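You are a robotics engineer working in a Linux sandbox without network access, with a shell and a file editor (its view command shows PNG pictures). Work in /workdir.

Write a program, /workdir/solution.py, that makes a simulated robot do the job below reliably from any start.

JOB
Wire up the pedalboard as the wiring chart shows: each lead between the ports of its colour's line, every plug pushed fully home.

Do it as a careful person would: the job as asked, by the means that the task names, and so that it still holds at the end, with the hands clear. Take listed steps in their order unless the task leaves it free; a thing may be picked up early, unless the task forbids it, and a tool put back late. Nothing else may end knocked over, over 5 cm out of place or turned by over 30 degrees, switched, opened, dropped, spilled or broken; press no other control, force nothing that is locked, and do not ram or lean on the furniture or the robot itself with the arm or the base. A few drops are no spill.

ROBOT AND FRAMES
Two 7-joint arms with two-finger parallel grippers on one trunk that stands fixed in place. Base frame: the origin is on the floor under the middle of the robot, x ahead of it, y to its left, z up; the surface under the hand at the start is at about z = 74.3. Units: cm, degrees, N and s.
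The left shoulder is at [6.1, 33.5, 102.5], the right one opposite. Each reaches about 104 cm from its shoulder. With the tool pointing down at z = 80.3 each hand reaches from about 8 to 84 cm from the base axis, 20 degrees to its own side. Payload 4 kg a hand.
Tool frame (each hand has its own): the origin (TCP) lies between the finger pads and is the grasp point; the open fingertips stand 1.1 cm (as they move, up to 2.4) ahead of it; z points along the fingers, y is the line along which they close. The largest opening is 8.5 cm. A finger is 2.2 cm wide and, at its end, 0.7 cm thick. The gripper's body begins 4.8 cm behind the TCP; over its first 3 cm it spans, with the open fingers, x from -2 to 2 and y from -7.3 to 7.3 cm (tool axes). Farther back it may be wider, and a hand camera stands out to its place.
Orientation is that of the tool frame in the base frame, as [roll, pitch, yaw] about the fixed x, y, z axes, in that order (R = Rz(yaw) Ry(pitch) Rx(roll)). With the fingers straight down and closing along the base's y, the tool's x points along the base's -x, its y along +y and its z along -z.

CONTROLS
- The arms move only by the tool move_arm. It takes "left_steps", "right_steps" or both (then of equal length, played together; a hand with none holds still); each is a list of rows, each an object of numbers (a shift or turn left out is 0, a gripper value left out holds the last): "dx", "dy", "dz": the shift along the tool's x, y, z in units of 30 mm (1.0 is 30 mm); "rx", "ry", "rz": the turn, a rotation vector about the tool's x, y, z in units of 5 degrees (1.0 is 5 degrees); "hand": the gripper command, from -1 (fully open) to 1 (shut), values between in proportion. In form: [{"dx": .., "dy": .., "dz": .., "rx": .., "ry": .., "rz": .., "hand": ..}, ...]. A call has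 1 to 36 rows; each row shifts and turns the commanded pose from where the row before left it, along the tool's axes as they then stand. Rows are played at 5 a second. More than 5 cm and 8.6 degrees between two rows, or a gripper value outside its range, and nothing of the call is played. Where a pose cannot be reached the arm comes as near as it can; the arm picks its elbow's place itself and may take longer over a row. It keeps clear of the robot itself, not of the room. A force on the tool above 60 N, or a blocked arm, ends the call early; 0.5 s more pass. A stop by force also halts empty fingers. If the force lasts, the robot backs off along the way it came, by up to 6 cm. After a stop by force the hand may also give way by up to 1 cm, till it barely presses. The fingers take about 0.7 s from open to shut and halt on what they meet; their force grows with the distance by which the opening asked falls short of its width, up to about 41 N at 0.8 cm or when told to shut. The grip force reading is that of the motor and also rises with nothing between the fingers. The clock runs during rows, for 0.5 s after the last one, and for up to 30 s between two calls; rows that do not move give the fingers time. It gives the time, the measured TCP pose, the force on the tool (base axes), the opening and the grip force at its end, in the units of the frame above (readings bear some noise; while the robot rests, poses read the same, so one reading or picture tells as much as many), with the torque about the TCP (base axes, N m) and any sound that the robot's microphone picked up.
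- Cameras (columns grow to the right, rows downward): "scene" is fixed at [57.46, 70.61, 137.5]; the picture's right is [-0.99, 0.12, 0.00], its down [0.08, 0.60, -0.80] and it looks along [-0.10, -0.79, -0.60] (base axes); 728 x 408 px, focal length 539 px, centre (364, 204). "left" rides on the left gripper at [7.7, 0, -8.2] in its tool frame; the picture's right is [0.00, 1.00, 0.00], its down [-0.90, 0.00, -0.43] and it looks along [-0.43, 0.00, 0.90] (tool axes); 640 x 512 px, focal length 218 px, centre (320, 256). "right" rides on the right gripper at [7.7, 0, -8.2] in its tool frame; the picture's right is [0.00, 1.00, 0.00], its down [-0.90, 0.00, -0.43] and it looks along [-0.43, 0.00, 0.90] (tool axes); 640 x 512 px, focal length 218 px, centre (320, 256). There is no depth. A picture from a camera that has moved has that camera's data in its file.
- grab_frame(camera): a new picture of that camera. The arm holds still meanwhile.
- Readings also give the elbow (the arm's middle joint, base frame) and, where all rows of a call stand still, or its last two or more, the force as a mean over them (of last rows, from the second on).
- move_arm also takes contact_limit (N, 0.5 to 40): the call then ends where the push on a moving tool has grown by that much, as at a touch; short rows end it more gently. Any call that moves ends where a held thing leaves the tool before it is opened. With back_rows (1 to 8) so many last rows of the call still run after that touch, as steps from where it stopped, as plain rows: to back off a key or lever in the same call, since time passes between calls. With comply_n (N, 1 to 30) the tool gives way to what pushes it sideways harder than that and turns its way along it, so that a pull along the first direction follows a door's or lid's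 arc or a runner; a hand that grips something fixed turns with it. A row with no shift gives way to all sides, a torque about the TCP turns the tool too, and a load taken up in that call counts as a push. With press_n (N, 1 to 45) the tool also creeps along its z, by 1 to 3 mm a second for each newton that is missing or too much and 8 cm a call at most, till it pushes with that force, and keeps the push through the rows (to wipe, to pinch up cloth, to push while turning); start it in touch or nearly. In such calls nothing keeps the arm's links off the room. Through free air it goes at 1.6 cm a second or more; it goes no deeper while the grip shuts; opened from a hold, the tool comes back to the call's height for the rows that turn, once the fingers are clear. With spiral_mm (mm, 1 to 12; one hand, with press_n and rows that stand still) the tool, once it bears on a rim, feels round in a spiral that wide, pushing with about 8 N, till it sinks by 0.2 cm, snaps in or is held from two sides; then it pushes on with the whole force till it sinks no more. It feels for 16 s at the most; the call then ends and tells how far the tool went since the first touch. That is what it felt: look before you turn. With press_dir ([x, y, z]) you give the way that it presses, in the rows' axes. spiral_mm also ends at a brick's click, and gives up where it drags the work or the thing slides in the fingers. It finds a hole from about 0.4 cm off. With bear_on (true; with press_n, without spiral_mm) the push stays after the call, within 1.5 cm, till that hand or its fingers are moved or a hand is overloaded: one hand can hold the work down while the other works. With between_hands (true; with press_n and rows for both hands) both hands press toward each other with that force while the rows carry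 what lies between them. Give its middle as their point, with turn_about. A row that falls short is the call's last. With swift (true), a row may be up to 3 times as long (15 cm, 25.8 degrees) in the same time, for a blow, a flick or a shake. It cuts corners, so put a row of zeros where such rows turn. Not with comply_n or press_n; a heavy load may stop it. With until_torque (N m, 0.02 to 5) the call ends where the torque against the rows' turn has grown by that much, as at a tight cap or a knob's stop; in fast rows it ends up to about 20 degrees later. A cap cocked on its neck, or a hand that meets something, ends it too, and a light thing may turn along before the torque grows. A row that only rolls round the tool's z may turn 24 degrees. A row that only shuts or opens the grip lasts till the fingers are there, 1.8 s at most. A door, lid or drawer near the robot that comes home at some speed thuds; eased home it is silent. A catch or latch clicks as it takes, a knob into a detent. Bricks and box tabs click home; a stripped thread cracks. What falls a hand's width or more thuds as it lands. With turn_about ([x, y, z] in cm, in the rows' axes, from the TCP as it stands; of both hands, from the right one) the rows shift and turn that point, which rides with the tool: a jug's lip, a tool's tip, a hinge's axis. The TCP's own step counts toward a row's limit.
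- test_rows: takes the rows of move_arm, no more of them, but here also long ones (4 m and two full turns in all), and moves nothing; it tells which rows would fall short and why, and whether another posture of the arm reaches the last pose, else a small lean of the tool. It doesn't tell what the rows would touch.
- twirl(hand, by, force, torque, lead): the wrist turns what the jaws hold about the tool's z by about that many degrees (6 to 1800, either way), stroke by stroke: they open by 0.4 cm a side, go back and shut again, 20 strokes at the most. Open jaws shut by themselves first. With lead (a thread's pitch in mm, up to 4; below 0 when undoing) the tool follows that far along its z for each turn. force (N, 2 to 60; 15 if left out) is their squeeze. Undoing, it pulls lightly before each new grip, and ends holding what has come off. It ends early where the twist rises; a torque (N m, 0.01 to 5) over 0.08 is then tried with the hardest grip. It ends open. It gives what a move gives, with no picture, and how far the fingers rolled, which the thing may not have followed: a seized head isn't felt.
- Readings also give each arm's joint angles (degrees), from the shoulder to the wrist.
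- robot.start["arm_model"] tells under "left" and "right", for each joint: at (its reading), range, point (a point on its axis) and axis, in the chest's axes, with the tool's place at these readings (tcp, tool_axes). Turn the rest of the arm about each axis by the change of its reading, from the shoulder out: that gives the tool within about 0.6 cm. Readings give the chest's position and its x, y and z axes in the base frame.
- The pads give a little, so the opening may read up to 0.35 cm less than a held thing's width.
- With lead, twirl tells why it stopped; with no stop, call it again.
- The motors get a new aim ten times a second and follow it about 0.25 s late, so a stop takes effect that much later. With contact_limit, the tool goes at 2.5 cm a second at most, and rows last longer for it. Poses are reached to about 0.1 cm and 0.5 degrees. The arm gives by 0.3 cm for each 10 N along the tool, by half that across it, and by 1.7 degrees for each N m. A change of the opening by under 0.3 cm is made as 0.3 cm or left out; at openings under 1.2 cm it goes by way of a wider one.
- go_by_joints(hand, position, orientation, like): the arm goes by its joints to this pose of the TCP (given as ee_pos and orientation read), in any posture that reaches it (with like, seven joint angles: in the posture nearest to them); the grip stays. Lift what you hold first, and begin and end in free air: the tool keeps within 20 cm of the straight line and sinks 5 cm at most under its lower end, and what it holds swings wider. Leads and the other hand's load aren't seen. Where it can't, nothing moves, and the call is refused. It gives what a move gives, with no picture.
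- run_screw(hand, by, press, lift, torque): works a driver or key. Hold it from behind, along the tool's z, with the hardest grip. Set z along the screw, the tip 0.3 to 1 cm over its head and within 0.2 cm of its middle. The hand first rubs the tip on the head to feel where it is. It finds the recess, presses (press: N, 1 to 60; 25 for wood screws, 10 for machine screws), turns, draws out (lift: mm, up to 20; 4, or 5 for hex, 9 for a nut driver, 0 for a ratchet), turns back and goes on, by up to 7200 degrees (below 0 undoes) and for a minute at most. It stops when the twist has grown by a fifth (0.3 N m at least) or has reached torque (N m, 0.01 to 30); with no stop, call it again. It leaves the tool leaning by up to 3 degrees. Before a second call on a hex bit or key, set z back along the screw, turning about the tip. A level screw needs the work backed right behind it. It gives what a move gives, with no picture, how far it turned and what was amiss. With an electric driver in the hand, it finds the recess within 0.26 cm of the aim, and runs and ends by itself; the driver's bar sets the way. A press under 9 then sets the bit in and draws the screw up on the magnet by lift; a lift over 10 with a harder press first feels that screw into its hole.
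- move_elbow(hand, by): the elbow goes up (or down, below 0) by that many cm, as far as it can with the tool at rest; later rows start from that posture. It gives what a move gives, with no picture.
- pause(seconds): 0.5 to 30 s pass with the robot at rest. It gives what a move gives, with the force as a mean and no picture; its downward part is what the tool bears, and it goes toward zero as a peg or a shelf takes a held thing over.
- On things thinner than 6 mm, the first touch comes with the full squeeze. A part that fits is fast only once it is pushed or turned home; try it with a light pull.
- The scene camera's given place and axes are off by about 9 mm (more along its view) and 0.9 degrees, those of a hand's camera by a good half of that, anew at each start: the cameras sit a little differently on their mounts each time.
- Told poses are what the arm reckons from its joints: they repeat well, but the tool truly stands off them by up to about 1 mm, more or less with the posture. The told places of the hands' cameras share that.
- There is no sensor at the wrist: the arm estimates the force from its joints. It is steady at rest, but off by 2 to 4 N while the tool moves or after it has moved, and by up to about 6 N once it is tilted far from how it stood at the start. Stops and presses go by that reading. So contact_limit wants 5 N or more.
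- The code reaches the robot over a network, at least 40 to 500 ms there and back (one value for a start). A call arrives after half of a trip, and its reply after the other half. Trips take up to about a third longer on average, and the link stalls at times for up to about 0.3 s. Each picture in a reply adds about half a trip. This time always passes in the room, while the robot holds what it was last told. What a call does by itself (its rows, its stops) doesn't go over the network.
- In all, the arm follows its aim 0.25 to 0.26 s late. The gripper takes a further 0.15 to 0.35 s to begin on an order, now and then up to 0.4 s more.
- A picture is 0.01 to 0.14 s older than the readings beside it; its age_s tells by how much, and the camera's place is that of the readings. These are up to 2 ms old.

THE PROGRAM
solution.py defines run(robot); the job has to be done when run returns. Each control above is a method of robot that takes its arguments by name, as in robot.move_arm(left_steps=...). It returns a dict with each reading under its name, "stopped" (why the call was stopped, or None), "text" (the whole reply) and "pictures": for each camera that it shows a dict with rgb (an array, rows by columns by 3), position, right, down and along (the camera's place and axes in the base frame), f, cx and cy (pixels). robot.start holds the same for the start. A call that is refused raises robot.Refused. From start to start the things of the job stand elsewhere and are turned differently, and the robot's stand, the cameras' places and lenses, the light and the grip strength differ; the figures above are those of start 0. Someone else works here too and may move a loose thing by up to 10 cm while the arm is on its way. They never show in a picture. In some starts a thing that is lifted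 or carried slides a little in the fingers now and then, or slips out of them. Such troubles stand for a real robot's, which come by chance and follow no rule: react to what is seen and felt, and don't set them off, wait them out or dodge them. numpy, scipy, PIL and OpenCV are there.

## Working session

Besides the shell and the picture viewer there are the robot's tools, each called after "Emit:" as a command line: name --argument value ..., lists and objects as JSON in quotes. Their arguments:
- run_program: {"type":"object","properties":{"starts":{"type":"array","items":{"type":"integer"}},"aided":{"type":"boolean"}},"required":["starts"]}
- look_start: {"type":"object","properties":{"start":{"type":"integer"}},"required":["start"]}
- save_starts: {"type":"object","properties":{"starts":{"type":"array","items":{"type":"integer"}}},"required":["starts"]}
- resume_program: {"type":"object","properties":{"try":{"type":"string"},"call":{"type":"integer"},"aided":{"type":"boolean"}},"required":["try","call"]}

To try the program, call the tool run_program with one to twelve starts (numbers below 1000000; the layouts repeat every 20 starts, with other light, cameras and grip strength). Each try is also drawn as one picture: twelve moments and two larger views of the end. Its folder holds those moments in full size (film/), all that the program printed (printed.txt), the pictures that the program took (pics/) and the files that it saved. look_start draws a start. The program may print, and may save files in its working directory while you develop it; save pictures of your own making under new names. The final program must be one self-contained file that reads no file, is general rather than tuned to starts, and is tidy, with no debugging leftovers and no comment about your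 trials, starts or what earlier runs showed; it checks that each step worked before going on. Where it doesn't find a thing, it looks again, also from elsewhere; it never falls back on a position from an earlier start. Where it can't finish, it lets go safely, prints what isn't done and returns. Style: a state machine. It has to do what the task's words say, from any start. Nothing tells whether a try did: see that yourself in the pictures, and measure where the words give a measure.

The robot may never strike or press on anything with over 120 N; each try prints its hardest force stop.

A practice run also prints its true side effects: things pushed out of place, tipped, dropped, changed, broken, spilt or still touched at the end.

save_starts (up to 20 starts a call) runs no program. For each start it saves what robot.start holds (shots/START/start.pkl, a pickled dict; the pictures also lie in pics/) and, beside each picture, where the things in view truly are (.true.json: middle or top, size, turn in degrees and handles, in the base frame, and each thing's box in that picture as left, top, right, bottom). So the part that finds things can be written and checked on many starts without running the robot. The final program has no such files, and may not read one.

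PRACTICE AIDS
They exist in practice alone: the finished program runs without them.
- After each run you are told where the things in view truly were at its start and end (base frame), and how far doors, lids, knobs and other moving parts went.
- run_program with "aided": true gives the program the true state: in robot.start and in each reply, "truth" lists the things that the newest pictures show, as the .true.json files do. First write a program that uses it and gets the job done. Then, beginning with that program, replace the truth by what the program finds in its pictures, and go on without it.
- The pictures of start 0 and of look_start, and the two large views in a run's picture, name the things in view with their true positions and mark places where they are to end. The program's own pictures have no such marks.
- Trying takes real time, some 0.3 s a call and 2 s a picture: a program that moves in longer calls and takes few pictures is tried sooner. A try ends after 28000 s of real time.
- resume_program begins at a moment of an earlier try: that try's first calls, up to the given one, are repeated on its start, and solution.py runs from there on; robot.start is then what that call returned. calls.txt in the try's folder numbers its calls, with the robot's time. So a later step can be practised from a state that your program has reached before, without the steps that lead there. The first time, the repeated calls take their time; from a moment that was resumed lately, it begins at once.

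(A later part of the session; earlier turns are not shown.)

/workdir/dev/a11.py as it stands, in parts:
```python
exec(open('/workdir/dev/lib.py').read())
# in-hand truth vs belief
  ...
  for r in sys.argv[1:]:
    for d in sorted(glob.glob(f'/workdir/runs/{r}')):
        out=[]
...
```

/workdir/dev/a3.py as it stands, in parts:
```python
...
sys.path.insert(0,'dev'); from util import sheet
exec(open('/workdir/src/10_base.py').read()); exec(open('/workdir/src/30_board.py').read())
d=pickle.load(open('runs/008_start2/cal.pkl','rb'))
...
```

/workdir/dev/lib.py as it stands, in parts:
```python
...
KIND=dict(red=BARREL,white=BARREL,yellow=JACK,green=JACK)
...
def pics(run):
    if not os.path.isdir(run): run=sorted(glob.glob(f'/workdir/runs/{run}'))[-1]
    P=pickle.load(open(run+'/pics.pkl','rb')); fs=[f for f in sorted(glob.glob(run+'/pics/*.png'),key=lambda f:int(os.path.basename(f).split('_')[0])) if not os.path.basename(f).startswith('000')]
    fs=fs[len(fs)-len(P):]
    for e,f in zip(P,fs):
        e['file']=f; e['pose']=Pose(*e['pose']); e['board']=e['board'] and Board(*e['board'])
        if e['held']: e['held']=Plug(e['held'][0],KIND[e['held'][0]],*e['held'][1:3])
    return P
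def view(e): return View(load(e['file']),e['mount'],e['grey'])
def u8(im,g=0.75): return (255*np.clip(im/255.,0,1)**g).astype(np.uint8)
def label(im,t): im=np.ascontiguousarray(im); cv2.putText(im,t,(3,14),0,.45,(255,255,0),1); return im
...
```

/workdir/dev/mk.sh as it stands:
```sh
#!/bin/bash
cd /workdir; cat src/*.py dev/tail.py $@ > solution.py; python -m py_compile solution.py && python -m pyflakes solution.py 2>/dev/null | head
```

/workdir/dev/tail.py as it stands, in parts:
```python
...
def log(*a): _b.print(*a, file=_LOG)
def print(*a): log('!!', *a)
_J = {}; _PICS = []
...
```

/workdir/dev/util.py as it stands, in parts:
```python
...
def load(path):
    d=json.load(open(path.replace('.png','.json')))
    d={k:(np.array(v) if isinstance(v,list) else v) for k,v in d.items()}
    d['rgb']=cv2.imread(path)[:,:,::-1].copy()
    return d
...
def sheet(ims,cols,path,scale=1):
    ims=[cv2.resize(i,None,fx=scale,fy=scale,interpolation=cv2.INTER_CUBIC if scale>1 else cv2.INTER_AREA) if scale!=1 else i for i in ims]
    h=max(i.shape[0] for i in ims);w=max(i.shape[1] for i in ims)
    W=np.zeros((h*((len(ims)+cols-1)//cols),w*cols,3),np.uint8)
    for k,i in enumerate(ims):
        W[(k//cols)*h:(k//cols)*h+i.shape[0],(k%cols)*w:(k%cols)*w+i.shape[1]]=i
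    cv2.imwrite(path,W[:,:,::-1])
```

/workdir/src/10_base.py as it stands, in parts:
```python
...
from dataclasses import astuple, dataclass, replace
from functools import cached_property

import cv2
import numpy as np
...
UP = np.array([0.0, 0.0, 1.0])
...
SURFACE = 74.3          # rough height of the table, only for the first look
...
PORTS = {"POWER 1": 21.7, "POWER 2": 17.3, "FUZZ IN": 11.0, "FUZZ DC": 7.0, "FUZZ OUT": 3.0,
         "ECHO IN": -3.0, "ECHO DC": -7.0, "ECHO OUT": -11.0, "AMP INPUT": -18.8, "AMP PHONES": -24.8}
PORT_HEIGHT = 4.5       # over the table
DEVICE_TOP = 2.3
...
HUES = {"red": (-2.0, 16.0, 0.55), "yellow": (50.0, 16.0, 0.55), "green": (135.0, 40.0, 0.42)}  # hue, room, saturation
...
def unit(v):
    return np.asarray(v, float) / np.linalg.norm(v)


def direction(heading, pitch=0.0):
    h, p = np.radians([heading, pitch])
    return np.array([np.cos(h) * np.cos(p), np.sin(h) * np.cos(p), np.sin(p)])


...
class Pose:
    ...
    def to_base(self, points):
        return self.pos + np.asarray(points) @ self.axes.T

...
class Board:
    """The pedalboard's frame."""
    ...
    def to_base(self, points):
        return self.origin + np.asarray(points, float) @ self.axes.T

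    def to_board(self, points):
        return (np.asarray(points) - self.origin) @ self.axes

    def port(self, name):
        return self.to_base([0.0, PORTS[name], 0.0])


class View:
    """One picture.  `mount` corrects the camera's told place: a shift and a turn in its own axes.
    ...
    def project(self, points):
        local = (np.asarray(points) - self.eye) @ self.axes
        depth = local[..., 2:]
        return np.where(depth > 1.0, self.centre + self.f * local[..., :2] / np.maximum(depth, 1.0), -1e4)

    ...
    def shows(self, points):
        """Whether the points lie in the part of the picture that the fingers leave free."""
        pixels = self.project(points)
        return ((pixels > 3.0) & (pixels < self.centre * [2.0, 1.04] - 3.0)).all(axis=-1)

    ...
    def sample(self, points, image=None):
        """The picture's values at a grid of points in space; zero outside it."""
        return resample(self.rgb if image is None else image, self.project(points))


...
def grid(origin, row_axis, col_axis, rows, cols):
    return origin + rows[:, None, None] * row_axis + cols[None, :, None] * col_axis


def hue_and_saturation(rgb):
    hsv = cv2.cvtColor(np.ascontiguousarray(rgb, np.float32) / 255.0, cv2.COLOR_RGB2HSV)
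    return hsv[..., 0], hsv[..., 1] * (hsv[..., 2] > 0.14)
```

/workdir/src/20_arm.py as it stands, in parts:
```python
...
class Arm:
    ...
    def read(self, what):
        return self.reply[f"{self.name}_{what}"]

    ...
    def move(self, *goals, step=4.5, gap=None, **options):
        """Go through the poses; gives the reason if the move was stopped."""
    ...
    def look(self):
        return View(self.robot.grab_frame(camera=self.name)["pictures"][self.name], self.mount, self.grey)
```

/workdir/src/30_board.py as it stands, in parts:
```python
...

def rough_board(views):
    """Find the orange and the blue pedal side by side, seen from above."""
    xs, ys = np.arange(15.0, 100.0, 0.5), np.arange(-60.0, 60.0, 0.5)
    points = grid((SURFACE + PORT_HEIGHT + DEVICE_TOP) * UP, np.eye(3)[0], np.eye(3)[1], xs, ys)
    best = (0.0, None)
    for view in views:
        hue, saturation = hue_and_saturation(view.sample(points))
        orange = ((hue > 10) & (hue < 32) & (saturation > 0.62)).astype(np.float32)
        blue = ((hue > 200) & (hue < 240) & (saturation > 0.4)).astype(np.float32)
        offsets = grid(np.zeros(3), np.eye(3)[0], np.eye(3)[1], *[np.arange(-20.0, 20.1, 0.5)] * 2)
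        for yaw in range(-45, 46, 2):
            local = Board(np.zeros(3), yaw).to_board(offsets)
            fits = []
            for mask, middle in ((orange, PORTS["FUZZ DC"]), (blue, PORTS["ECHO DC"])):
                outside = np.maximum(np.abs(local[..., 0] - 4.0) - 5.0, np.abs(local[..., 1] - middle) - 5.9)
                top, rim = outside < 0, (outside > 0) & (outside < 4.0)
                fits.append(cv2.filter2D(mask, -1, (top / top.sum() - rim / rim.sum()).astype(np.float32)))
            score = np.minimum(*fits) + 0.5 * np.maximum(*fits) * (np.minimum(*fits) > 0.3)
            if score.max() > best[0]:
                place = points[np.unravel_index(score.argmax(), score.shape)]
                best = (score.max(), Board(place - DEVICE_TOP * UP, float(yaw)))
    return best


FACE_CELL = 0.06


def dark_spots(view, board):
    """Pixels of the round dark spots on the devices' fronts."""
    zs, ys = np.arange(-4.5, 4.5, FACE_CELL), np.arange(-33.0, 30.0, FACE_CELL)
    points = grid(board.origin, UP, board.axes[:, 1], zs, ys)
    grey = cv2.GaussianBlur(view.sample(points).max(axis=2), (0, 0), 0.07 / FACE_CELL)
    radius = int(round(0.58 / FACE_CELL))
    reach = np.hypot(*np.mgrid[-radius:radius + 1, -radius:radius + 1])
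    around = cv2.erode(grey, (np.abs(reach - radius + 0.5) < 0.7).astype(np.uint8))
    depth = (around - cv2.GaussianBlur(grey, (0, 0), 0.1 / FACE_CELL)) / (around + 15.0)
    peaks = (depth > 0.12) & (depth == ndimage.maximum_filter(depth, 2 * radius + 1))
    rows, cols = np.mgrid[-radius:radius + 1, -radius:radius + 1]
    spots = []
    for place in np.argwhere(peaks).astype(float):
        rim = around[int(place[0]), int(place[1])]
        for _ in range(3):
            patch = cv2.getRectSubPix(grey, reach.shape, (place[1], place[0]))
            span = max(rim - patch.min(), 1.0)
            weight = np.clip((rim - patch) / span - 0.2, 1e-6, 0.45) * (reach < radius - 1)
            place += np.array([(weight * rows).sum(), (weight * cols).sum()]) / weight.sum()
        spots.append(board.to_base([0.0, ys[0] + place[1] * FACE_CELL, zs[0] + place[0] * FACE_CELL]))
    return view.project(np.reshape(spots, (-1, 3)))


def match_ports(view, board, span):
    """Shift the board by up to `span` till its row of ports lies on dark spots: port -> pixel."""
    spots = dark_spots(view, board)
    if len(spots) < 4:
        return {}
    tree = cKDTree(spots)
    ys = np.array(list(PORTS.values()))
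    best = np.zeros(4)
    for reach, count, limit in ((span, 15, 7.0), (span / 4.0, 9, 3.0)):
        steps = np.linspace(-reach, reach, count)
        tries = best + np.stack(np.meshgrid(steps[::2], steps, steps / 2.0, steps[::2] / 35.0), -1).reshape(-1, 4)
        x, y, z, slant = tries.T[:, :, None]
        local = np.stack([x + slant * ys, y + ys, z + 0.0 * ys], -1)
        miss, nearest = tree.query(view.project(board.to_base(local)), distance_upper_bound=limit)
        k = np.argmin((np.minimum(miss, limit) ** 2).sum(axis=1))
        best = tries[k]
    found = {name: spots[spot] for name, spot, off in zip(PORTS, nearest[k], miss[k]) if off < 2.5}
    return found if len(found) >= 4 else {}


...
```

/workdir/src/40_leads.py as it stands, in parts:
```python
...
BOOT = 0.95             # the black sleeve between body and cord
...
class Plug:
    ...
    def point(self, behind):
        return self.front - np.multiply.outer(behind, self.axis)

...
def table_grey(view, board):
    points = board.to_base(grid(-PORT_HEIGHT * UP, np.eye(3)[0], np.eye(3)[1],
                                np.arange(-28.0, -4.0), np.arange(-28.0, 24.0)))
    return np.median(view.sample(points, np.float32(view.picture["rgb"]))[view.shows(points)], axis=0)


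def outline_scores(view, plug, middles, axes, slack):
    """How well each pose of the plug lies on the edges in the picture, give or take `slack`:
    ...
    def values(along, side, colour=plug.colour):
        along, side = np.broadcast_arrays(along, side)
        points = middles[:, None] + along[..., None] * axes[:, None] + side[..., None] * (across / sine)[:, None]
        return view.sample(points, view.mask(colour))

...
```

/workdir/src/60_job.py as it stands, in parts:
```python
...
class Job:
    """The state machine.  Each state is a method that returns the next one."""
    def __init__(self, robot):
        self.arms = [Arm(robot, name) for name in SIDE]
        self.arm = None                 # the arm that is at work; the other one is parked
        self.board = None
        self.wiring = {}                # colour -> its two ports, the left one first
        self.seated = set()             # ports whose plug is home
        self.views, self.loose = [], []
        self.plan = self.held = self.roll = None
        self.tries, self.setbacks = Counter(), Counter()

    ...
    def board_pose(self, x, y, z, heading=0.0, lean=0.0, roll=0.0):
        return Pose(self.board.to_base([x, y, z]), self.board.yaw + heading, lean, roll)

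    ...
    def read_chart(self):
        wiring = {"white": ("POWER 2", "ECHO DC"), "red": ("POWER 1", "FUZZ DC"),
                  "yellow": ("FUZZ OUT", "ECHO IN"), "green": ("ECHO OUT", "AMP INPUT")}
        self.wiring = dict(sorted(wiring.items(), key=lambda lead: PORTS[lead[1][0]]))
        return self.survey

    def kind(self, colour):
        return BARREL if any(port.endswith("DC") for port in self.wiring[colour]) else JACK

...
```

View /tmp/m0.png

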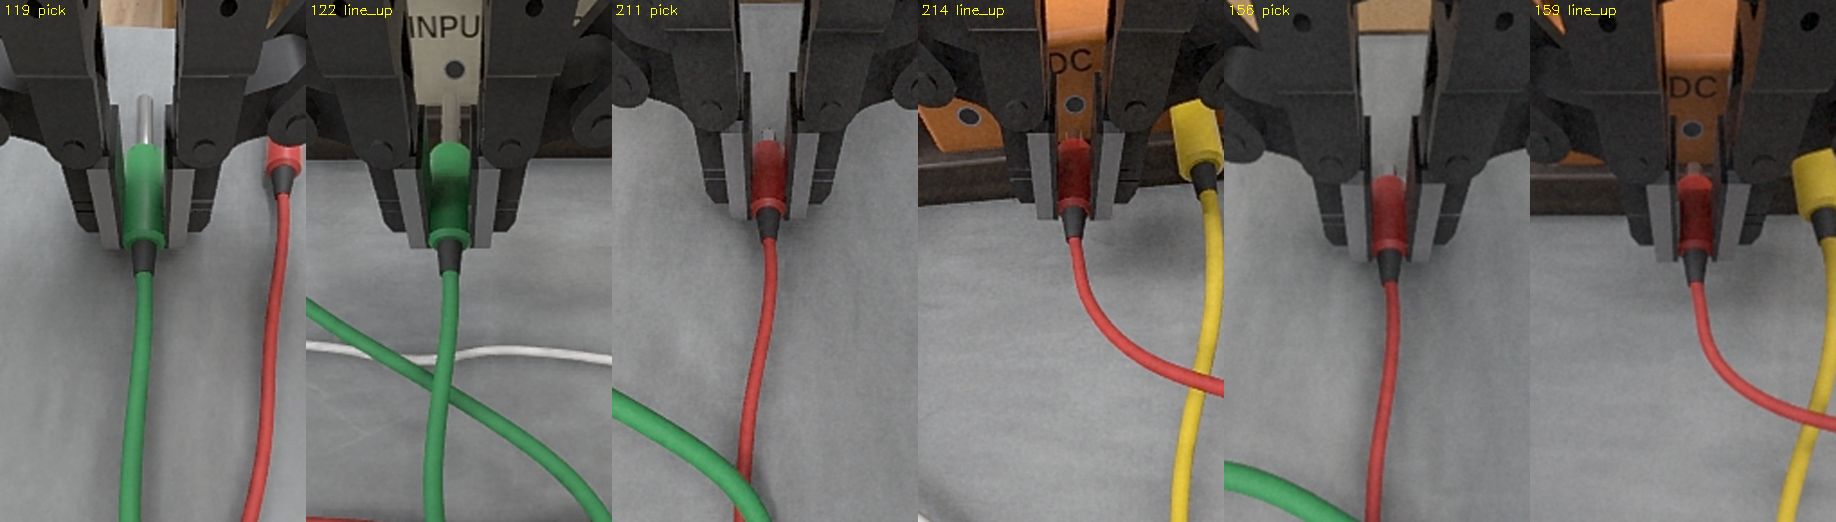

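```bash
cd /workdir && cat > dev/a12.py <<'E'
exec(open('/workdir/dev/lib.py').read())
def edge_shifts(views, plug, reach):
    shifts = np.arange(-reach, reach, 0.02)
    middles, axes = plug.middle + np.outer(shifts, plug.axis), np.tile(plug.axis, (len(shifts), 1))
    marks = np.mean([outline_scores(view, plug, middles, axes, 0.12) for view in views], axis=0)[:, 1:4]
    marks = ndimage.gaussian_filter1d(marks, 4.0, axis=0)
    return shifts[marks.argmax(axis=0)], marks.max(axis=0)
for r in sys.argv[1:]:
    for d in sorted(glob.glob(f'/workdir/runs/{r}')):
        out=[]
        for e in pics(d):
            if e['tag']=='pick': out.append('\n  %d %s'%(e['call'],e['held'].colour[0]))
            if e['tag'] in('pick','line_up','insert') and e['held']:
                h=e['held']; p=replace(h,front=e['pose'].to_base(h.front),axis=e['pose'].axes@h.axis)
                v=View(load(e['file']),e['mount'],e['grey']*(0.5 if h.colour=='white' else 1))
                s,m=edge_shifts([v],p,1.3); out.append(' %s%s%s'%(e['tag'][0],s,np.round(m,1)))
        print(d[-12:],''.join(out))
E
python dev/a12.py '012*'
```

```text
/012_start11 
  43 g p[ 0.04 -0.04 -0.02][0.6 0.9 1. ] l[0.2  0.04 0.02][0.8 0.9 1. ] i[ 0.22 -0.04 -0.08][0.8 0.9 1. ]
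  88 g p[ 0.06  0.   -0.04][0.8 0.9 1. ] l[ 0.14 -0.02 -0.04][0.7 0.9 1. ]
  113 y p[ 0.14 -0.02  0.04][0.8 0.9 1. ] l[ 0.2  -0.04  0.04][0.8 0.9 1. ]
  138 y p[ 0.1  -0.08  0.02][0.8 0.9 1. ] l[0.28 0.06 0.1 ][0.8 0.9 1. ]
  163 w p[ 0.08  0.06 -0.08][0.9 1.  0.9] l[ 0.14  0.1  -0.02][1.  1.  0.8]
  187 w p[ 0.08  0.12 -0.02][0.2 1.  0.8] l[0.16 0.14 0.08][0.9 0.9 0.7]
  211 r p[ 0.02 -0.06 -0.06][0.8 0.8 1. ] l[0.18 0.06 0.02][0.9 0.8 0.9]
  252 r p[0.08 0.02 0.  ][0.8 0.9 0.9] l[0.28 0.08 0.04][0.9 0.8 0.9]
/012_start14 
  94 g p[0.06 0.02 0.04][0.7 0.9 0.9] l[ 0.16 -0.04 -0.02][0.8 0.9 0.9]
  119 g p[ 0.04 -0.04 -0.06][0.6 0.9 0.9] l[ 0.1  -0.06 -0.08][0.7 0.9 0.9]
  144 y p[ 0.12 -0.04  0.08][0.7 0.9 0.9] l[ 0.3  -0.04  0.08][0.9 0.9 0.9]
  167 y p[-0.1   0.06  0.12][0.9 0.7 0.9] l[-0.22  0.08  0.08][0.8 0.6 0.9]
  190 w p[ 0.04  0.   -0.06][0.7 1.  0.9] l[0.16 0.06 0.02][1.  1.  0.7]
  212 w p[0.18 0.08 0.02][0.9 1.  0.7] l[0.16 0.06 0.02][1.  1.  0.8]
  251 r p[ 0.06 -0.02  0.02][0.7 0.8 0.9] l[0.28 0.06 0.04][0.9 0.8 0.9]
  275 r p[ 0.   -0.04 -0.08][0.6 0.8 0.9] l[ 0.02 -0.1  -0.12][0.7 0.8 0.9]
s/012_start4 
  60 g p[ 0.06 -0.02  0.02][0.5 0.9 0.9] l[0.24 0.06 0.06][0.8 0.9 0.9]
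  83 g p[ 0.   -0.04 -0.06][0.8 0.9 0.9] l[ 0.2  -0.06 -0.08][0.8 0.9 1. ]
  106 y p[ 0.12 -0.06  0.02][0.8 0.9 1. ] l[0.36 0.04 0.08][0.8 0.9 1. ]
  131 y p[ 0.06 -0.08  0.  ][0.8 0.9 0.9] l[ 0.24 -0.08  0.02][0.9 0.9 1. ]
  156 r p[0.08 0.02 0.  ][0.8 0.8 0.9] l[0.26 0.1  0.06][0.8 0.8 0.9]
  183 w p[ 0.06 -0.02 -0.08][0.7 0.9 0.8] l[0.14 0.06 0.  ][1.  0.9 0.6]
  284 r p[ 0.04  0.   -0.04][0.6 0.8 0.9] l[0.18 0.02 0.  ][0.8 0.8 0.9]
  306 w p[-1.08 -0.26 -0.18][0.9 1.  1. ] l[-1.12  1.18 -0.16][0.9 1.  1. ] i[-1.1   1.16 -0.14][0.9 1.  1. ]
s/012_start5 
  83 g p[ 0.06 -0.02  0.  ][0.7 0.9 1. ] l[ 0.06 -0.06 -0.06][0.7 0.9 1. ]
  108 g p[ 0.   -0.08 -0.1 ][0.8 0.9 0.9] l[ 0.16 -0.04 -0.08][0.9 0.9 1. ] i[ 0.14 -0.24 -0.26][0.9 0.9 1. ]
  136 y p[ 0.12 -0.06 -0.02][0.8 0.9 1. ] l[0.26 0.02 0.06][0.9 0.9 1. ] i[-0.54 -0.82 -0.82][0.6 0.9 1. ]
  164 y p[ 0.08 -0.08 -0.04][0.8 0.9 1. ] l[ 0.24 -0.02  0.  ][0.9 0.9 1. ]
  189 w p[ 0.08  0.04 -0.08][0.9 1.  0.9] l[ 0.16  0.08 -0.02][0.9 0.9 0.8]
  214 w p[ 0.08  0.06 -0.06][0.8 0.9 1. ] l[ 0.12  0.06 -0.02][1.  0.9 0.7]
  236 r p[-0.12  0.08  0.02][0.9 0.6 0.9] l[-0.28  0.04 -0.02][0.8 0.6 0.8]
  259 r p[ 0.06  0.   -0.04][0.8 0.9 0.9] l[ 0.04 -0.06 -0.08][0.8 0.8 0.9]
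```

```bash
cd /workdir && cat > /tmp/x.py <<'E'
def _cal(self):
    v=self.arm.look(); self.arm.grey=table_grey(v,self.board)
    return self.read_chart
def _rc(self):
    for x,y,z,lean in ((6,-4,34,35),(8,-4,40,35),(10,-4,30,45)):
        s=self.arm.move(self.board_pose(x,y,z,0.0,lean)); log(s,self.arm.read('joint angles'))
        self.arm.look()
    log([t for t in _J['truth'] if 'chart' in t['name']])
_cal.__name__='calibrate';_rc.__name__='read_chart'
Job.calibrate=_cal; Job.read_chart=_rc
E
dev/mk.sh /tmp/x.py
```

```text
(no output)
```

Emit:
run_program --starts '[0,5,14]' --aided true

```text
start 0: the program ran to its end; ended at 20 s after 13 calls; force stops 0; side effects: none; picture: runs/013_start0/film.png
truly, at the start (base frame, cm): yellow patch lead middle [29.4, -5.0, 74.3]; yellow plug middle [26.8, 15.2, 74.6], turned 15.0 degrees; yellow plug middle [32.4, -25.2, 74.6], turned 28.0 degrees; green patch lead middle [40.8, 0.1, 74.3]; green plug middle [40.4, 20.5, 74.6], turned 12.0 degrees; green plug middle [41.5, -20.3, 74.6], turned 8.0 degrees; red power lead middle [44.0, -10.3, 74.3]; red plug middle [43.3, 12.1, 74.6], turned 74.0 degrees; red plug middle [45.0, -32.7, 74.6], turned 13.0 degrees; white power lead middle [50.7, -9.3, 74.3]; white plug middle [50.3, 13.1, 74.6], turned 15.0 degrees; white plug middle [51.4, -31.6, 74.6], turned 9.0 degrees; blue duster middle [48.3, -63.1, 76.4], its own corners [[52.3, -61.2, 74.4], [45.9, -53.4, 74.4], [54.6, -62.8, 76.7], [44.5, -74.9, 74.4]], 22% lying open
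truly, at the end (base frame, cm): yellow patch lead middle [29.4, -5.0, 74.3]; yellow plug middle [26.8, 15.2, 74.6], turned 15.0 degrees; yellow plug middle [32.4, -25.2, 74.6], turned 28.0 degrees; green patch lead middle [40.8, 0.1, 74.3]; green plug middle [40.4, 20.5, 74.6], turned 12.0 degrees; green plug middle [41.5, -20.3, 74.6], turned 8.0 degrees; red power lead middle [44.0, -10.3, 74.3]; red plug middle [43.3, 12.1, 74.6], turned 74.0 degrees; red plug middle [45.0, -32.7, 74.6], turned 13.0 degrees; white power lead middle [50.7, -9.3, 74.3]; white plug middle [50.3, 13.1, 74.6], turned 15.0 degrees; white plug middle [51.4, -31.6, 74.6], turned 9.0 degrees; blue duster middle [48.3, -63.1, 76.4], its own corners [[52.3, -61.2, 74.4], [45.9, -53.4, 74.4], [54.6, -62.8, 76.7], [44.5, -74.9, 74.4]], 22% lying open; wiring chart middle [86.3, 0.7, 91.1], turned -104.0 degrees; polish bottle middle [42.0, -83.4, 79.4], turned -90.0 degrees; cleaner bottle middle [33.5, -83.4, 79.4], turned -90.0 degrees
seated 0 setbacks 0 t 20.0

start 5: the program ran to its end; ended at 27 s after 13 calls; force stops 0; side effects: none; picture: runs/013_start5/film.png
truly, at the start (base frame, cm): yellow patch lead middle [42.7, 7.1, 74.3]; yellow plug middle [43.3, 27.5, 74.6], turned 6.0 degrees; yellow plug middle [42.5, -13.3, 74.6], turned 19.0 degrees; green patch lead middle [51.8, 11.1, 74.3]; green plug middle [52.3, 31.5, 74.6], turned 10.0 degrees; green plug middle [51.5, -9.2, 74.6], turned 6.0 degrees; red power lead middle [49.2, 1.8, 74.3]; red plug middle [47.5, 24.1, 74.6], turned 77.0 degrees; red plug middle [51.2, -20.5, 74.6], turned 16.0 degrees; white power lead middle [57.9, 4.9, 74.3]; white plug middle [59.8, 27.2, 74.6], turned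 9.0 degrees; white plug middle [56.3, -17.4, 74.6], turned 3.0 degrees
truly, at the end (base frame, cm): yellow patch lead middle [42.7, 7.1, 74.3]; yellow plug middle [43.3, 27.5, 74.6], turned 6.0 degrees; yellow plug middle [42.5, -13.3, 74.6], turned 19.0 degrees; green patch lead middle [51.8, 11.1, 74.3]; green plug middle [52.3, 31.5, 74.6], turned 10.0 degrees; green plug middle [51.5, -9.2, 74.6], turned 6.0 degrees; red power lead middle [49.2, 1.8, 74.3]; red plug middle [47.5, 24.1, 74.6], turned 77.0 degrees; red plug middle [51.2, -20.5, 74.6], turned 16.0 degrees; white power lead middle [57.9, 4.9, 74.3]; white plug middle [59.8, 27.2, 74.6], turned 9.0 degrees; white plug middle [56.3, -17.4, 74.6], turned 3.0 degrees; cleaner bottle middle [43.5, -73.4, 79.4], turned -90.0 degrees; blue duster middle [58.3, -53.1, 76.4], its own corners [[62.3, -51.2, 74.4], [55.9, -43.4, 74.4], [64.6, -52.8, 76.7], [54.5, -64.9, 74.4]], 22% lying open; polish bottle middle [52.0, -73.4, 79.4], turned -90.0 degrees; wiring chart middle [94.3, -3.9, 91.1], turned -78.0 degrees
seated 0 setbacks 0 t 26.6

start 14: the program ran to its end; ended at 19 s after 13 calls; force stops 0; side effects: none; picture: runs/013_start14/film.png
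truly, at the start (base frame, cm): yellow patch lead middle [26.0, -3.0, 74.3]; yellow plug middle [24.2, 17.3, 74.6], turned 13.0 degrees; yellow plug middle [28.1, -23.3, 74.6], turned 26.0 degrees; green patch lead middle [38.2, -2.7, 74.3]; green plug middle [38.7, 17.7, 74.6], turned 10.0 degrees; green plug middle [37.8, -23.1, 74.6], turned 6.0 degrees; red power lead middle [34.2, -1.9, 74.3]; red plug middle [35.3, 20.4, 74.6], turned 70.0 degrees; red plug middle [33.3, -24.3, 74.6], turned 8.0 degrees; white power lead middle [42.7, -6.2, 74.3]; white plug middle [42.0, 16.2, 74.6], turned 16.0 degrees; white plug middle [43.6, -28.5, 74.6], turned 10.0 degrees; wiring chart middle [73.8, -2.2, 91.1], turned -84.0 degrees
truly, at the end (base frame, cm): yellow patch lead middle [26.0, -3.0, 74.3]; yellow plug middle [24.2, 17.3, 74.6], turned 13.0 degrees; yellow plug middle [28.1, -23.3, 74.6], turned 26.0 degrees; green patch lead middle [38.2, -2.7, 74.3]; green plug middle [38.7, 17.7, 74.6], turned 10.0 degrees; green plug middle [37.8, -23.1, 74.6], turned 6.0 degrees; red power lead middle [34.2, -1.9, 74.3]; red plug middle [35.3, 20.4, 74.6], turned 70.0 degrees; red plug middle [33.3, -24.3, 74.6], turned 8.0 degrees; white power lead middle [42.7, -6.2, 74.3]; white plug middle [42.0, 16.2, 74.6], turned 16.0 degrees; white plug middle [43.6, -28.5, 74.6], turned 10.0 degrees; blue duster middle [43.3, -63.1, 76.4], its own corners [[47.3, -61.2, 74.4], [40.9, -53.4, 74.4], [49.6, -62.8, 76.7], [39.5, -74.9, 74.4]], 22% lying open; wiring chart middle [73.8, -2.2, 91.1], turned -84.0 degrees; polish bottle middle [37.0, -83.4, 79.4], turned -90.0 degrees; fret oil bottle middle [45.5, -83.4, 79.4], turned -90.0 degrees
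seated 0 setbacks 0 t 19.3
```

```bash
cd /workdir && tail -n 11 runs/013_start5/log.txt | cut -c1-250; tail -qn1 runs/013_start{0,14}/log.txt; python - <<'E'
exec(open('dev/lib.py').read())
ims=[]
for k in (0,5,14):
    for e in pics(f'013_start{k}'):
        if e['tag']=='read_chart': ims.append(label(u8(view(e).rgb[40:330,80:560][::-1,::-1]*0.8,1.0),'%d %d'%(k,e['call'])))
sheet(ims,3,'/tmp/m0.png')
E
```

```text
STATE read_chart
    8 l 6  t22 [ 6.28 -3.92 34.01] h3 l35 r-0 F [-1.9 -0.9  0.3] gap 8.53    
None [13.8, 35.8, -38.3, 58.3, 48.5, 69.6, 126.7]
    pic 9
    10 l 2  t24 [ 8.29 -3.91 39.96] h3 l35 r-0 F [-2.7 -0.2 -0.4] gap 8.53    
None [17.5, 39.2, -37.9, 40.0, 47.8, 80.5, 136.5]
    pic 11
    12 l 3  t27 [10.25 -3.97 29.86] h3 l45 r0 F [-2.6 -0.3  1.7] gap 8.53    
None [14.4, 36.6, -33.2, 69.8, 60.6, 54.1, 113.3]
    pic 13
[{'name': 'wiring chart', 'centre': [94.3, -3.9, 91.1], 'size': [42.0, 18.0, 34.1], 'yaw': -78.0, 'tilt': 0, 'foot_top_z': [74.0, 108.1]}]
[{'name': 'wiring chart', 'centre': [86.3, 0.7, 91.1], 'size': [42.0, 18.0, 34.1], 'yaw': -104.0, 'tilt': 0, 'foot_top_z': [74.0, 108.1]}]
[{'name': 'wiring chart', 'centre': [73.8, -2.2, 91.1], 'size': [42.0, 18.0, 34.1], 'yaw': -84.0, 'tilt': 0, 'foot_top_z': [74.0, 108.1]}]
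```

View /tmp/m0.png

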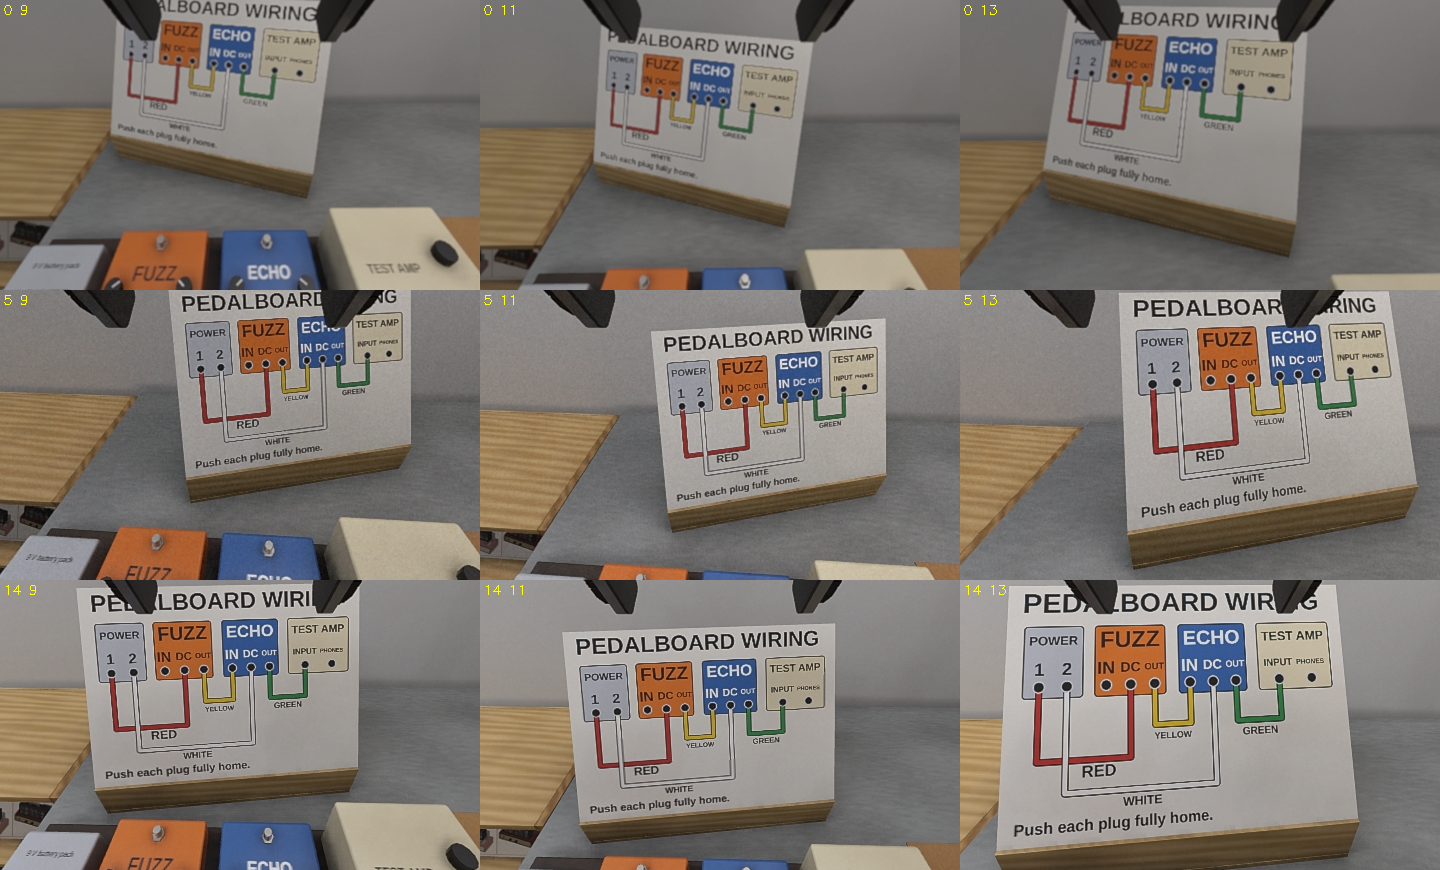

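```bash
cd /workdir && python - <<'E'
import re
s=open('src/30_board.py').read()
a=s.index('FACE_CELL = 0.06'); b=s.index('def match_ports')
new='''def dark_spots(view, points, radius):
    """The round dark spots of this radius in a plane grid of points: their places in it (row, column)."""
    cell = np.linalg.norm(points[0, 1] - points[0, 0])
    grey = cv2.GaussianBlur(view.sample(points).max(axis=2), (0, 0), 0.2 * radius / cell)
    size = int(round(1.65 * radius / cell))
    rows, cols = np.mgrid[-size:size + 1, -size:size + 1]
    reach = np.hypot(rows, cols)
    around = cv2.erode(grey, (np.abs(reach - size + 0.5) < 0.7).astype(np.uint8))
    depth = (around - cv2.GaussianBlur(grey, (0, 0), 0.285 * radius / cell)) / (around + 15.0)
    places = np.argwhere((depth > 0.12) & (depth == ndimage.maximum_filter(depth, 2 * size + 1))).astype(float)
    for place in places:
        rim = around[int(place[0]), int(place[1])]
        for _ in range(3):
            patch = cv2.getRectSubPix(grey, reach.shape, (place[1], place[0]))
            weight = np.clip((rim - patch) / max(rim - patch.min(), 1.0) - 0.2, 1e-6, 0.45) * (reach < size - 1)
            place += np.array([(weight * rows).sum(), (weight * cols).sum()]) / weight.sum()
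    return points[0, 0] + places @ (np.array([points[1, 0], points[0, 1]]) - points[0, 0])


'''
new=new.replace("The round dark spots of this radius in a plane grid of points: their places in it (row, column).","Where a plane grid of points has round dark spots of this radius.")
s=s[:a]+new+s[b:]
s=s.replace('''    spots = dark_spots(view, board)
''','''    face = grid(board.origin, UP, board.axes[:, 1], np.arange(-4.5, 4.5, 0.06), np.arange(-33.0, 30.0, 0.06))
    spots = view.project(dark_spots(view, face, 0.35))
''')
open('src/30_board.py','w').write(s.rstrip()+'\n')
open('src/35_chart.py','w').write('''

# ---------------------------------------------------------------- reading the chart

def chart_dots(view, board, up):
    """The chart's row of dots, one for each port from left to right, in a plane near the chart's own."""
    left = board.axes[:, 1]
    sheet = grid(board.to_base([29.0, 0.0, 12.5]), up, left, np.arange(-8.0, 20.0, 0.1), np.arange(-45.0, 35.0, 0.1))
    spots = dark_spots(view, sheet, 0.55)
    spots = spots[np.argsort(-spots @ left)]
    for first, last in combinations(spots, 2):
        length = np.linalg.norm(last - first)
        if not 24.0 < length < 50.0:
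            continue
        along = (spots - first) @ (last - first) / length
        off = np.linalg.norm(np.cross(spots - first, last - first), axis=1) / length
        dots = spots[(off < 0.3) & (along > -0.1) & (along < length + 0.1)]
        if len(dots) == len(PORTS):
            hue, saturation = hue_and_saturation(view.sample((dots[None, :-1] + dots[None, 1:]) / 2.0))
            orange, blue = pedal_colours(hue[0], saturation[0])
            if orange[2:4].all() and blue[5:7].all():
                return dots
    return None


def read_wiring(view, board):
    """Which line leaves which dot of the chart: colour -> its two ports.  None if that is not clear."""
    up = direction(board.yaw, 70.0)
    dots = chart_dots(view, board, up)
    if dots is None:
        return None
    along, scale = unit(dots[-1] - dots[0]), np.linalg.norm(dots[-1] - dots[0]) / 34.0
    strips = [grid(dot, -up, along, scale * np.linspace(2.4, 3.6, 9), scale * np.linspace(-1.2, 1.2, 25)) for dot in dots]
    marks = {colour: [view.sample(strip, view.mask(colour)).mean(axis=0).max() for strip in strips] for colour in HUES}
    plain = np.max(list(marks.values()), axis=0) < 0.3
    greys = [view.sample(strip).mean(axis=(0, 2)) for strip in strips]
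    marks["white"] = plain * np.array([5.0 * np.ptp(grey) / grey.max() for grey in greys])    # by its dark outline
    wiring = {}
    for colour, mark in marks.items():
        third, *ends = np.argsort(mark)[-3:]
        if mark[ends[0]] < max(0.3, 2.0 * mark[third]):
            return None
        wiring[colour] = tuple(list(PORTS)[end] for end in sorted(ends))
    return wiring if len({port for ports in wiring.values() for port in ports}) == 2 * len(wiring) else None
''')
s=open('src/30_board.py').read()
s=s.replace('''def rough_board(views):
    """Find the orange''','''def pedal_colours(hue, saturation):
    """Which pixels have the orange of the fuzz, and which the blue of the echo."""
    return (hue > 10) & (hue < 32) & (saturation > 0.62), (hue > 200) & (hue < 240) & (saturation > 0.4)


def rough_board(views):
    """Find the orange''')
a=s.index('def rough_board'); b=s.index('def dark_spots')
s=s[:a]+'''def rough_board(view):
    """Find the two pedals side by side, seen from above: how well they fit, and the board's frame."""
    xs, ys = np.arange(15.0, 100.0, 0.5), np.arange(-60.0, 60.0, 0.5)
    points = flat_grid((SURFACE + PORT_HEIGHT + DEVICE_TOP) * UP, xs, ys)
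    masks = np.float32(pedal_colours(*hue_and_saturation(view.sample(points))))
    offsets = flat_grid(np.zeros(3), *[np.arange(-20.0, 20.1, 0.5)] * 2)
    best = (0.0, None)
    for yaw in range(-45, 46, 2):
        local = Board(np.zeros(3), yaw).to_board(offsets)
        fits = []
        for mask, middle in zip(masks, (PORTS["FUZZ DC"], PORTS["ECHO DC"])):
            outside = np.maximum(np.abs(local[..., 0] - 4.0) - 5.0, np.abs(local[..., 1] - middle) - 5.9)
            top, rim = outside < 0, (outside > 0) & (outside < 4.0)
            fits.append(cv2.filter2D(mask, -1, np.float32(top / top.sum() - rim / rim.sum())))
        score = np.minimum(*fits) + 0.5 * np.maximum(*fits) * (np.minimum(*fits) > 0.3)
        if score.max() > best[0]:
            place = points[np.unravel_index(score.argmax(), score.shape)]
            best = (score.max(), Board(place - DEVICE_TOP * UP, float(yaw)))
    return best


'''+s[b:]
open('src/30_board.py','w').write(s)
s=open('src/10_base.py').read()
s=s.replace('from functools import cached_property\n','from functools import cached_property\nfrom itertools import combinations\n')
s=s.replace('''def hue_and_saturation''','''def flat_grid(origin, xs, ys):
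    return grid(np.asarray(origin, float), *np.eye(3)[:2], xs, ys)


def hue_and_saturation''')
open('src/10_base.py','w').write(s)
for f in ('src/40_leads.py','src/50_plan.py','src/60_job.py'):
    s=open(f).read()
    s=re.sub(r'grid\(([^\n]*?), np\.eye\(3\)\[0\], np\.eye\(3\)\[1\],',r'flat_grid(\1,',s)
    open(f,'w').write(s)
E
grep -n "flat_grid" -A1 src/4*.py src/5*.py src/6*.py | cut -c1-170
cat > dev/a13.py <<'E'
exec(open('/workdir/dev/lib.py').read().replace("    wiring = {}\n","XX"))
src=open('/workdir/src/35_chart.py').read().replace("    wiring = {}\n","    wiring = {}; global M; M=marks\n"); exec(src)
for r in sys.argv[1:]:
    for d in sorted(glob.glob(f'/workdir/runs/{r}')):
        for e in pics(d):
            if e['tag']=='read_chart':
                M=None; t=time.time(); w=read_wiring(view(e),e['board'])
                ok=w=={"white": ("POWER 2", "ECHO DC"), "red": ("POWER 1", "FUZZ DC"),"yellow": ("FUZZ OUT", "ECHO IN"), "green": ("ECHO OUT", "AMP INPUT")}
                print(d[-10:],e['call'],'ok' if ok else w,M and [np.sort(m)[-3:] for m in M.values()],'%.1f'%(time.time()-t))
E
python dev/a13.py '013*'
```

```text
src/40_leads.py:42:    points = board.to_base(flat_grid(-PORT_HEIGHT * UP,
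src/40_leads.py-43-                                np.arange(-28.0, -4.0), np.arange(-28.0, 24.0)))
--
src/40_leads.py:111:    points = flat_grid(np.array([*middle[:2], height]),
src/40_leads.py-112-                  *[np.arange(-half, half, cell) for half in size])
--
src/50_plan.py:114:        local = flat_grid(np.array([*self.corner, -PORT_HEIGHT]),
src/50_plan.py-115-                     np.arange(0.0, 50.0, self.CELL), np.arange(0.0, 95.0, self.CELL))
--
src/50_plan.py:133:        local = flat_grid(-PORT_HEIGHT * UP,
src/50_plan.py-134-                     np.arange(near, far, spacing), np.arange(right, left, spacing))
--
src/60_job.py:254:        shifts = flat_grid(np.zeros(3), *[np.arange(-24.0, 24.1, 1.5)] * 2).reshape(-1, 3)
src/60_job.py-255-        lengths = np.linalg.norm(shifts, axis=1)
013_start0 9 ok [array([0.  , 0.63, 0.82], dtype=float32), array([0.  , 0.84, 0.89], dtype=float32), array([0. , 0.8, 0.8], dtype=float32), array([0.03, 0.72, 0.94], dtype=float32)] 0.1
013_start0 11 ok [array([0.  , 0.72, 0.78], dtype=float32), array([0.  , 0.82, 0.85], dtype=float32), array([0.  , 0.72, 0.83], dtype=float32), array([0.02, 0.79, 0.91], dtype=float32)] 0.1
013_start0 13 ok [array([0.  , 0.77, 0.96], dtype=float32), array([0.  , 0.94, 0.99], dtype=float32), array([0.  , 0.94, 0.99], dtype=float32), array([0.04, 0.82, 0.93], dtype=float32)] 0.1
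13_start14 9 ok [array([0., 1., 1.], dtype=float32), array([0., 1., 1.], dtype=float32), array([0.  , 0.98, 1.  ], dtype=float32), array([0.08, 2.46, 2.88], dtype=float32)] 0.1
13_start14 11 ok [array([0., 1., 1.], dtype=float32), array([0.01, 1.  , 1.  ], dtype=float32), array([0., 1., 1.], dtype=float32), array([0.05, 2.75, 2.87], dtype=float32)] 0.1
13_start14 13 ok [array([0., 1., 1.], dtype=float32), array([0., 1., 1.], dtype=float32), array([0., 1., 1.], dtype=float32), array([0.05, 3.05, 3.18], dtype=float32)] 0.1
013_start5 9 ok [array([0., 1., 1.], dtype=float32), array([0., 1., 1.], dtype=float32), array([0.  , 0.87, 0.95], dtype=float32), array([0.13, 2.02, 2.21], dtype=float32)] 0.1
013_start5 11 ok [array([0., 1., 1.], dtype=float32), array([0.01, 1.  , 1.  ], dtype=float32), array([0.  , 0.86, 0.96], dtype=float32), array([0.11, 2.2 , 2.52], dtype=float32)] 0.1
013_start5 13 ok [array([0., 1., 1.], dtype=float32), array([0.01, 1.  , 1.  ], dtype=float32), array([0.  , 0.96, 0.99], dtype=float32), array([0.1 , 2.32, 2.45], dtype=float32)] 0.1
```

```bash
cd /workdir && cat > dev/a14.py <<'E'
exec(open('/workdir/dev/lib.py').read())
W={"white": ("POWER 2", "ECHO DC"), "red": ("POWER 1", "FUZZ DC"),"yellow": ("FUZZ OUT", "ECHO IN"), "green": ("ECHO OUT", "AMP INPUT")}
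def meas(view, plug, reach):
    shifts = np.arange(-reach, 0.8, 0.02)
    middles, axes = plug.middle + np.outer(shifts, plug.axis), np.tile(plug.axis, (len(shifts), 1))
    marks = ndimage.gaussian_filter1d(outline_scores(view, plug, middles, axes, 0.12), 4.0, axis=0)
    k=(marks[:,2]+marks[:,3]+marks[:,0]).argmax()
    return shifts[k], marks[k]
for r in sys.argv[2:]:
    for d in sorted(glob.glob(f'/workdir/runs/{r}')):
        P=[e for e in pics(d) if e['tag']==sys.argv[1]]
        for e in P[:4]:
            v=view(e); b=e['board']; out=[]
            for c,ports in W.items():
                for p in ports:
                    pl=Plug(c,KIND[c],b.port(p),b.axes[:,0])
                    if v.shows(pl.point(np.array([1.0,pl.kind.body+BOOT+1]))).all():
                        s,m=meas(v,pl,pl.kind.pin); out.append('%s%s %.2f/%.1f/%.1f'%(c[0],'+' if p in e['seated'] else '-',s,min(m[2:4]),m[0]))
            print(d[-7:],e['call'],' | '.join(out))
E
python dev/a14.py inspect '012*'; python dev/a14.py release '012*1'; python - <<'E'
exec(open('/workdir/dev/lib.py').read())
sheet([u8(view(e).rgb[60:330][::-1,::-1]) for e in pics('012_start5') if e['tag']=='inspect'],2,'/tmp/m0.png')
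E
```

```text
start11 263 
start11 265 
start11 267 
start11 269 
start14 286 
start14 288 
start14 290 
start14 292 
_start5 270 r+ 0.04/0.8/0.8
_start5 272 w+ 0.10/0.8/0.5 | r+ 0.08/0.8/0.9 | r+ 0.00/0.8/0.9 | y+ 0.04/0.8/0.8 | y+ 0.08/0.9/0.6
_start5 274 w+ 0.04/0.9/0.9 | r+ 0.02/0.8/0.9 | y+ 0.06/0.8/0.8 | y+ 0.10/0.8/0.8 | g+ 0.02/0.9/0.8
_start5 276 
start11 56 
start11 98 
start11 123 
start11 148 
```

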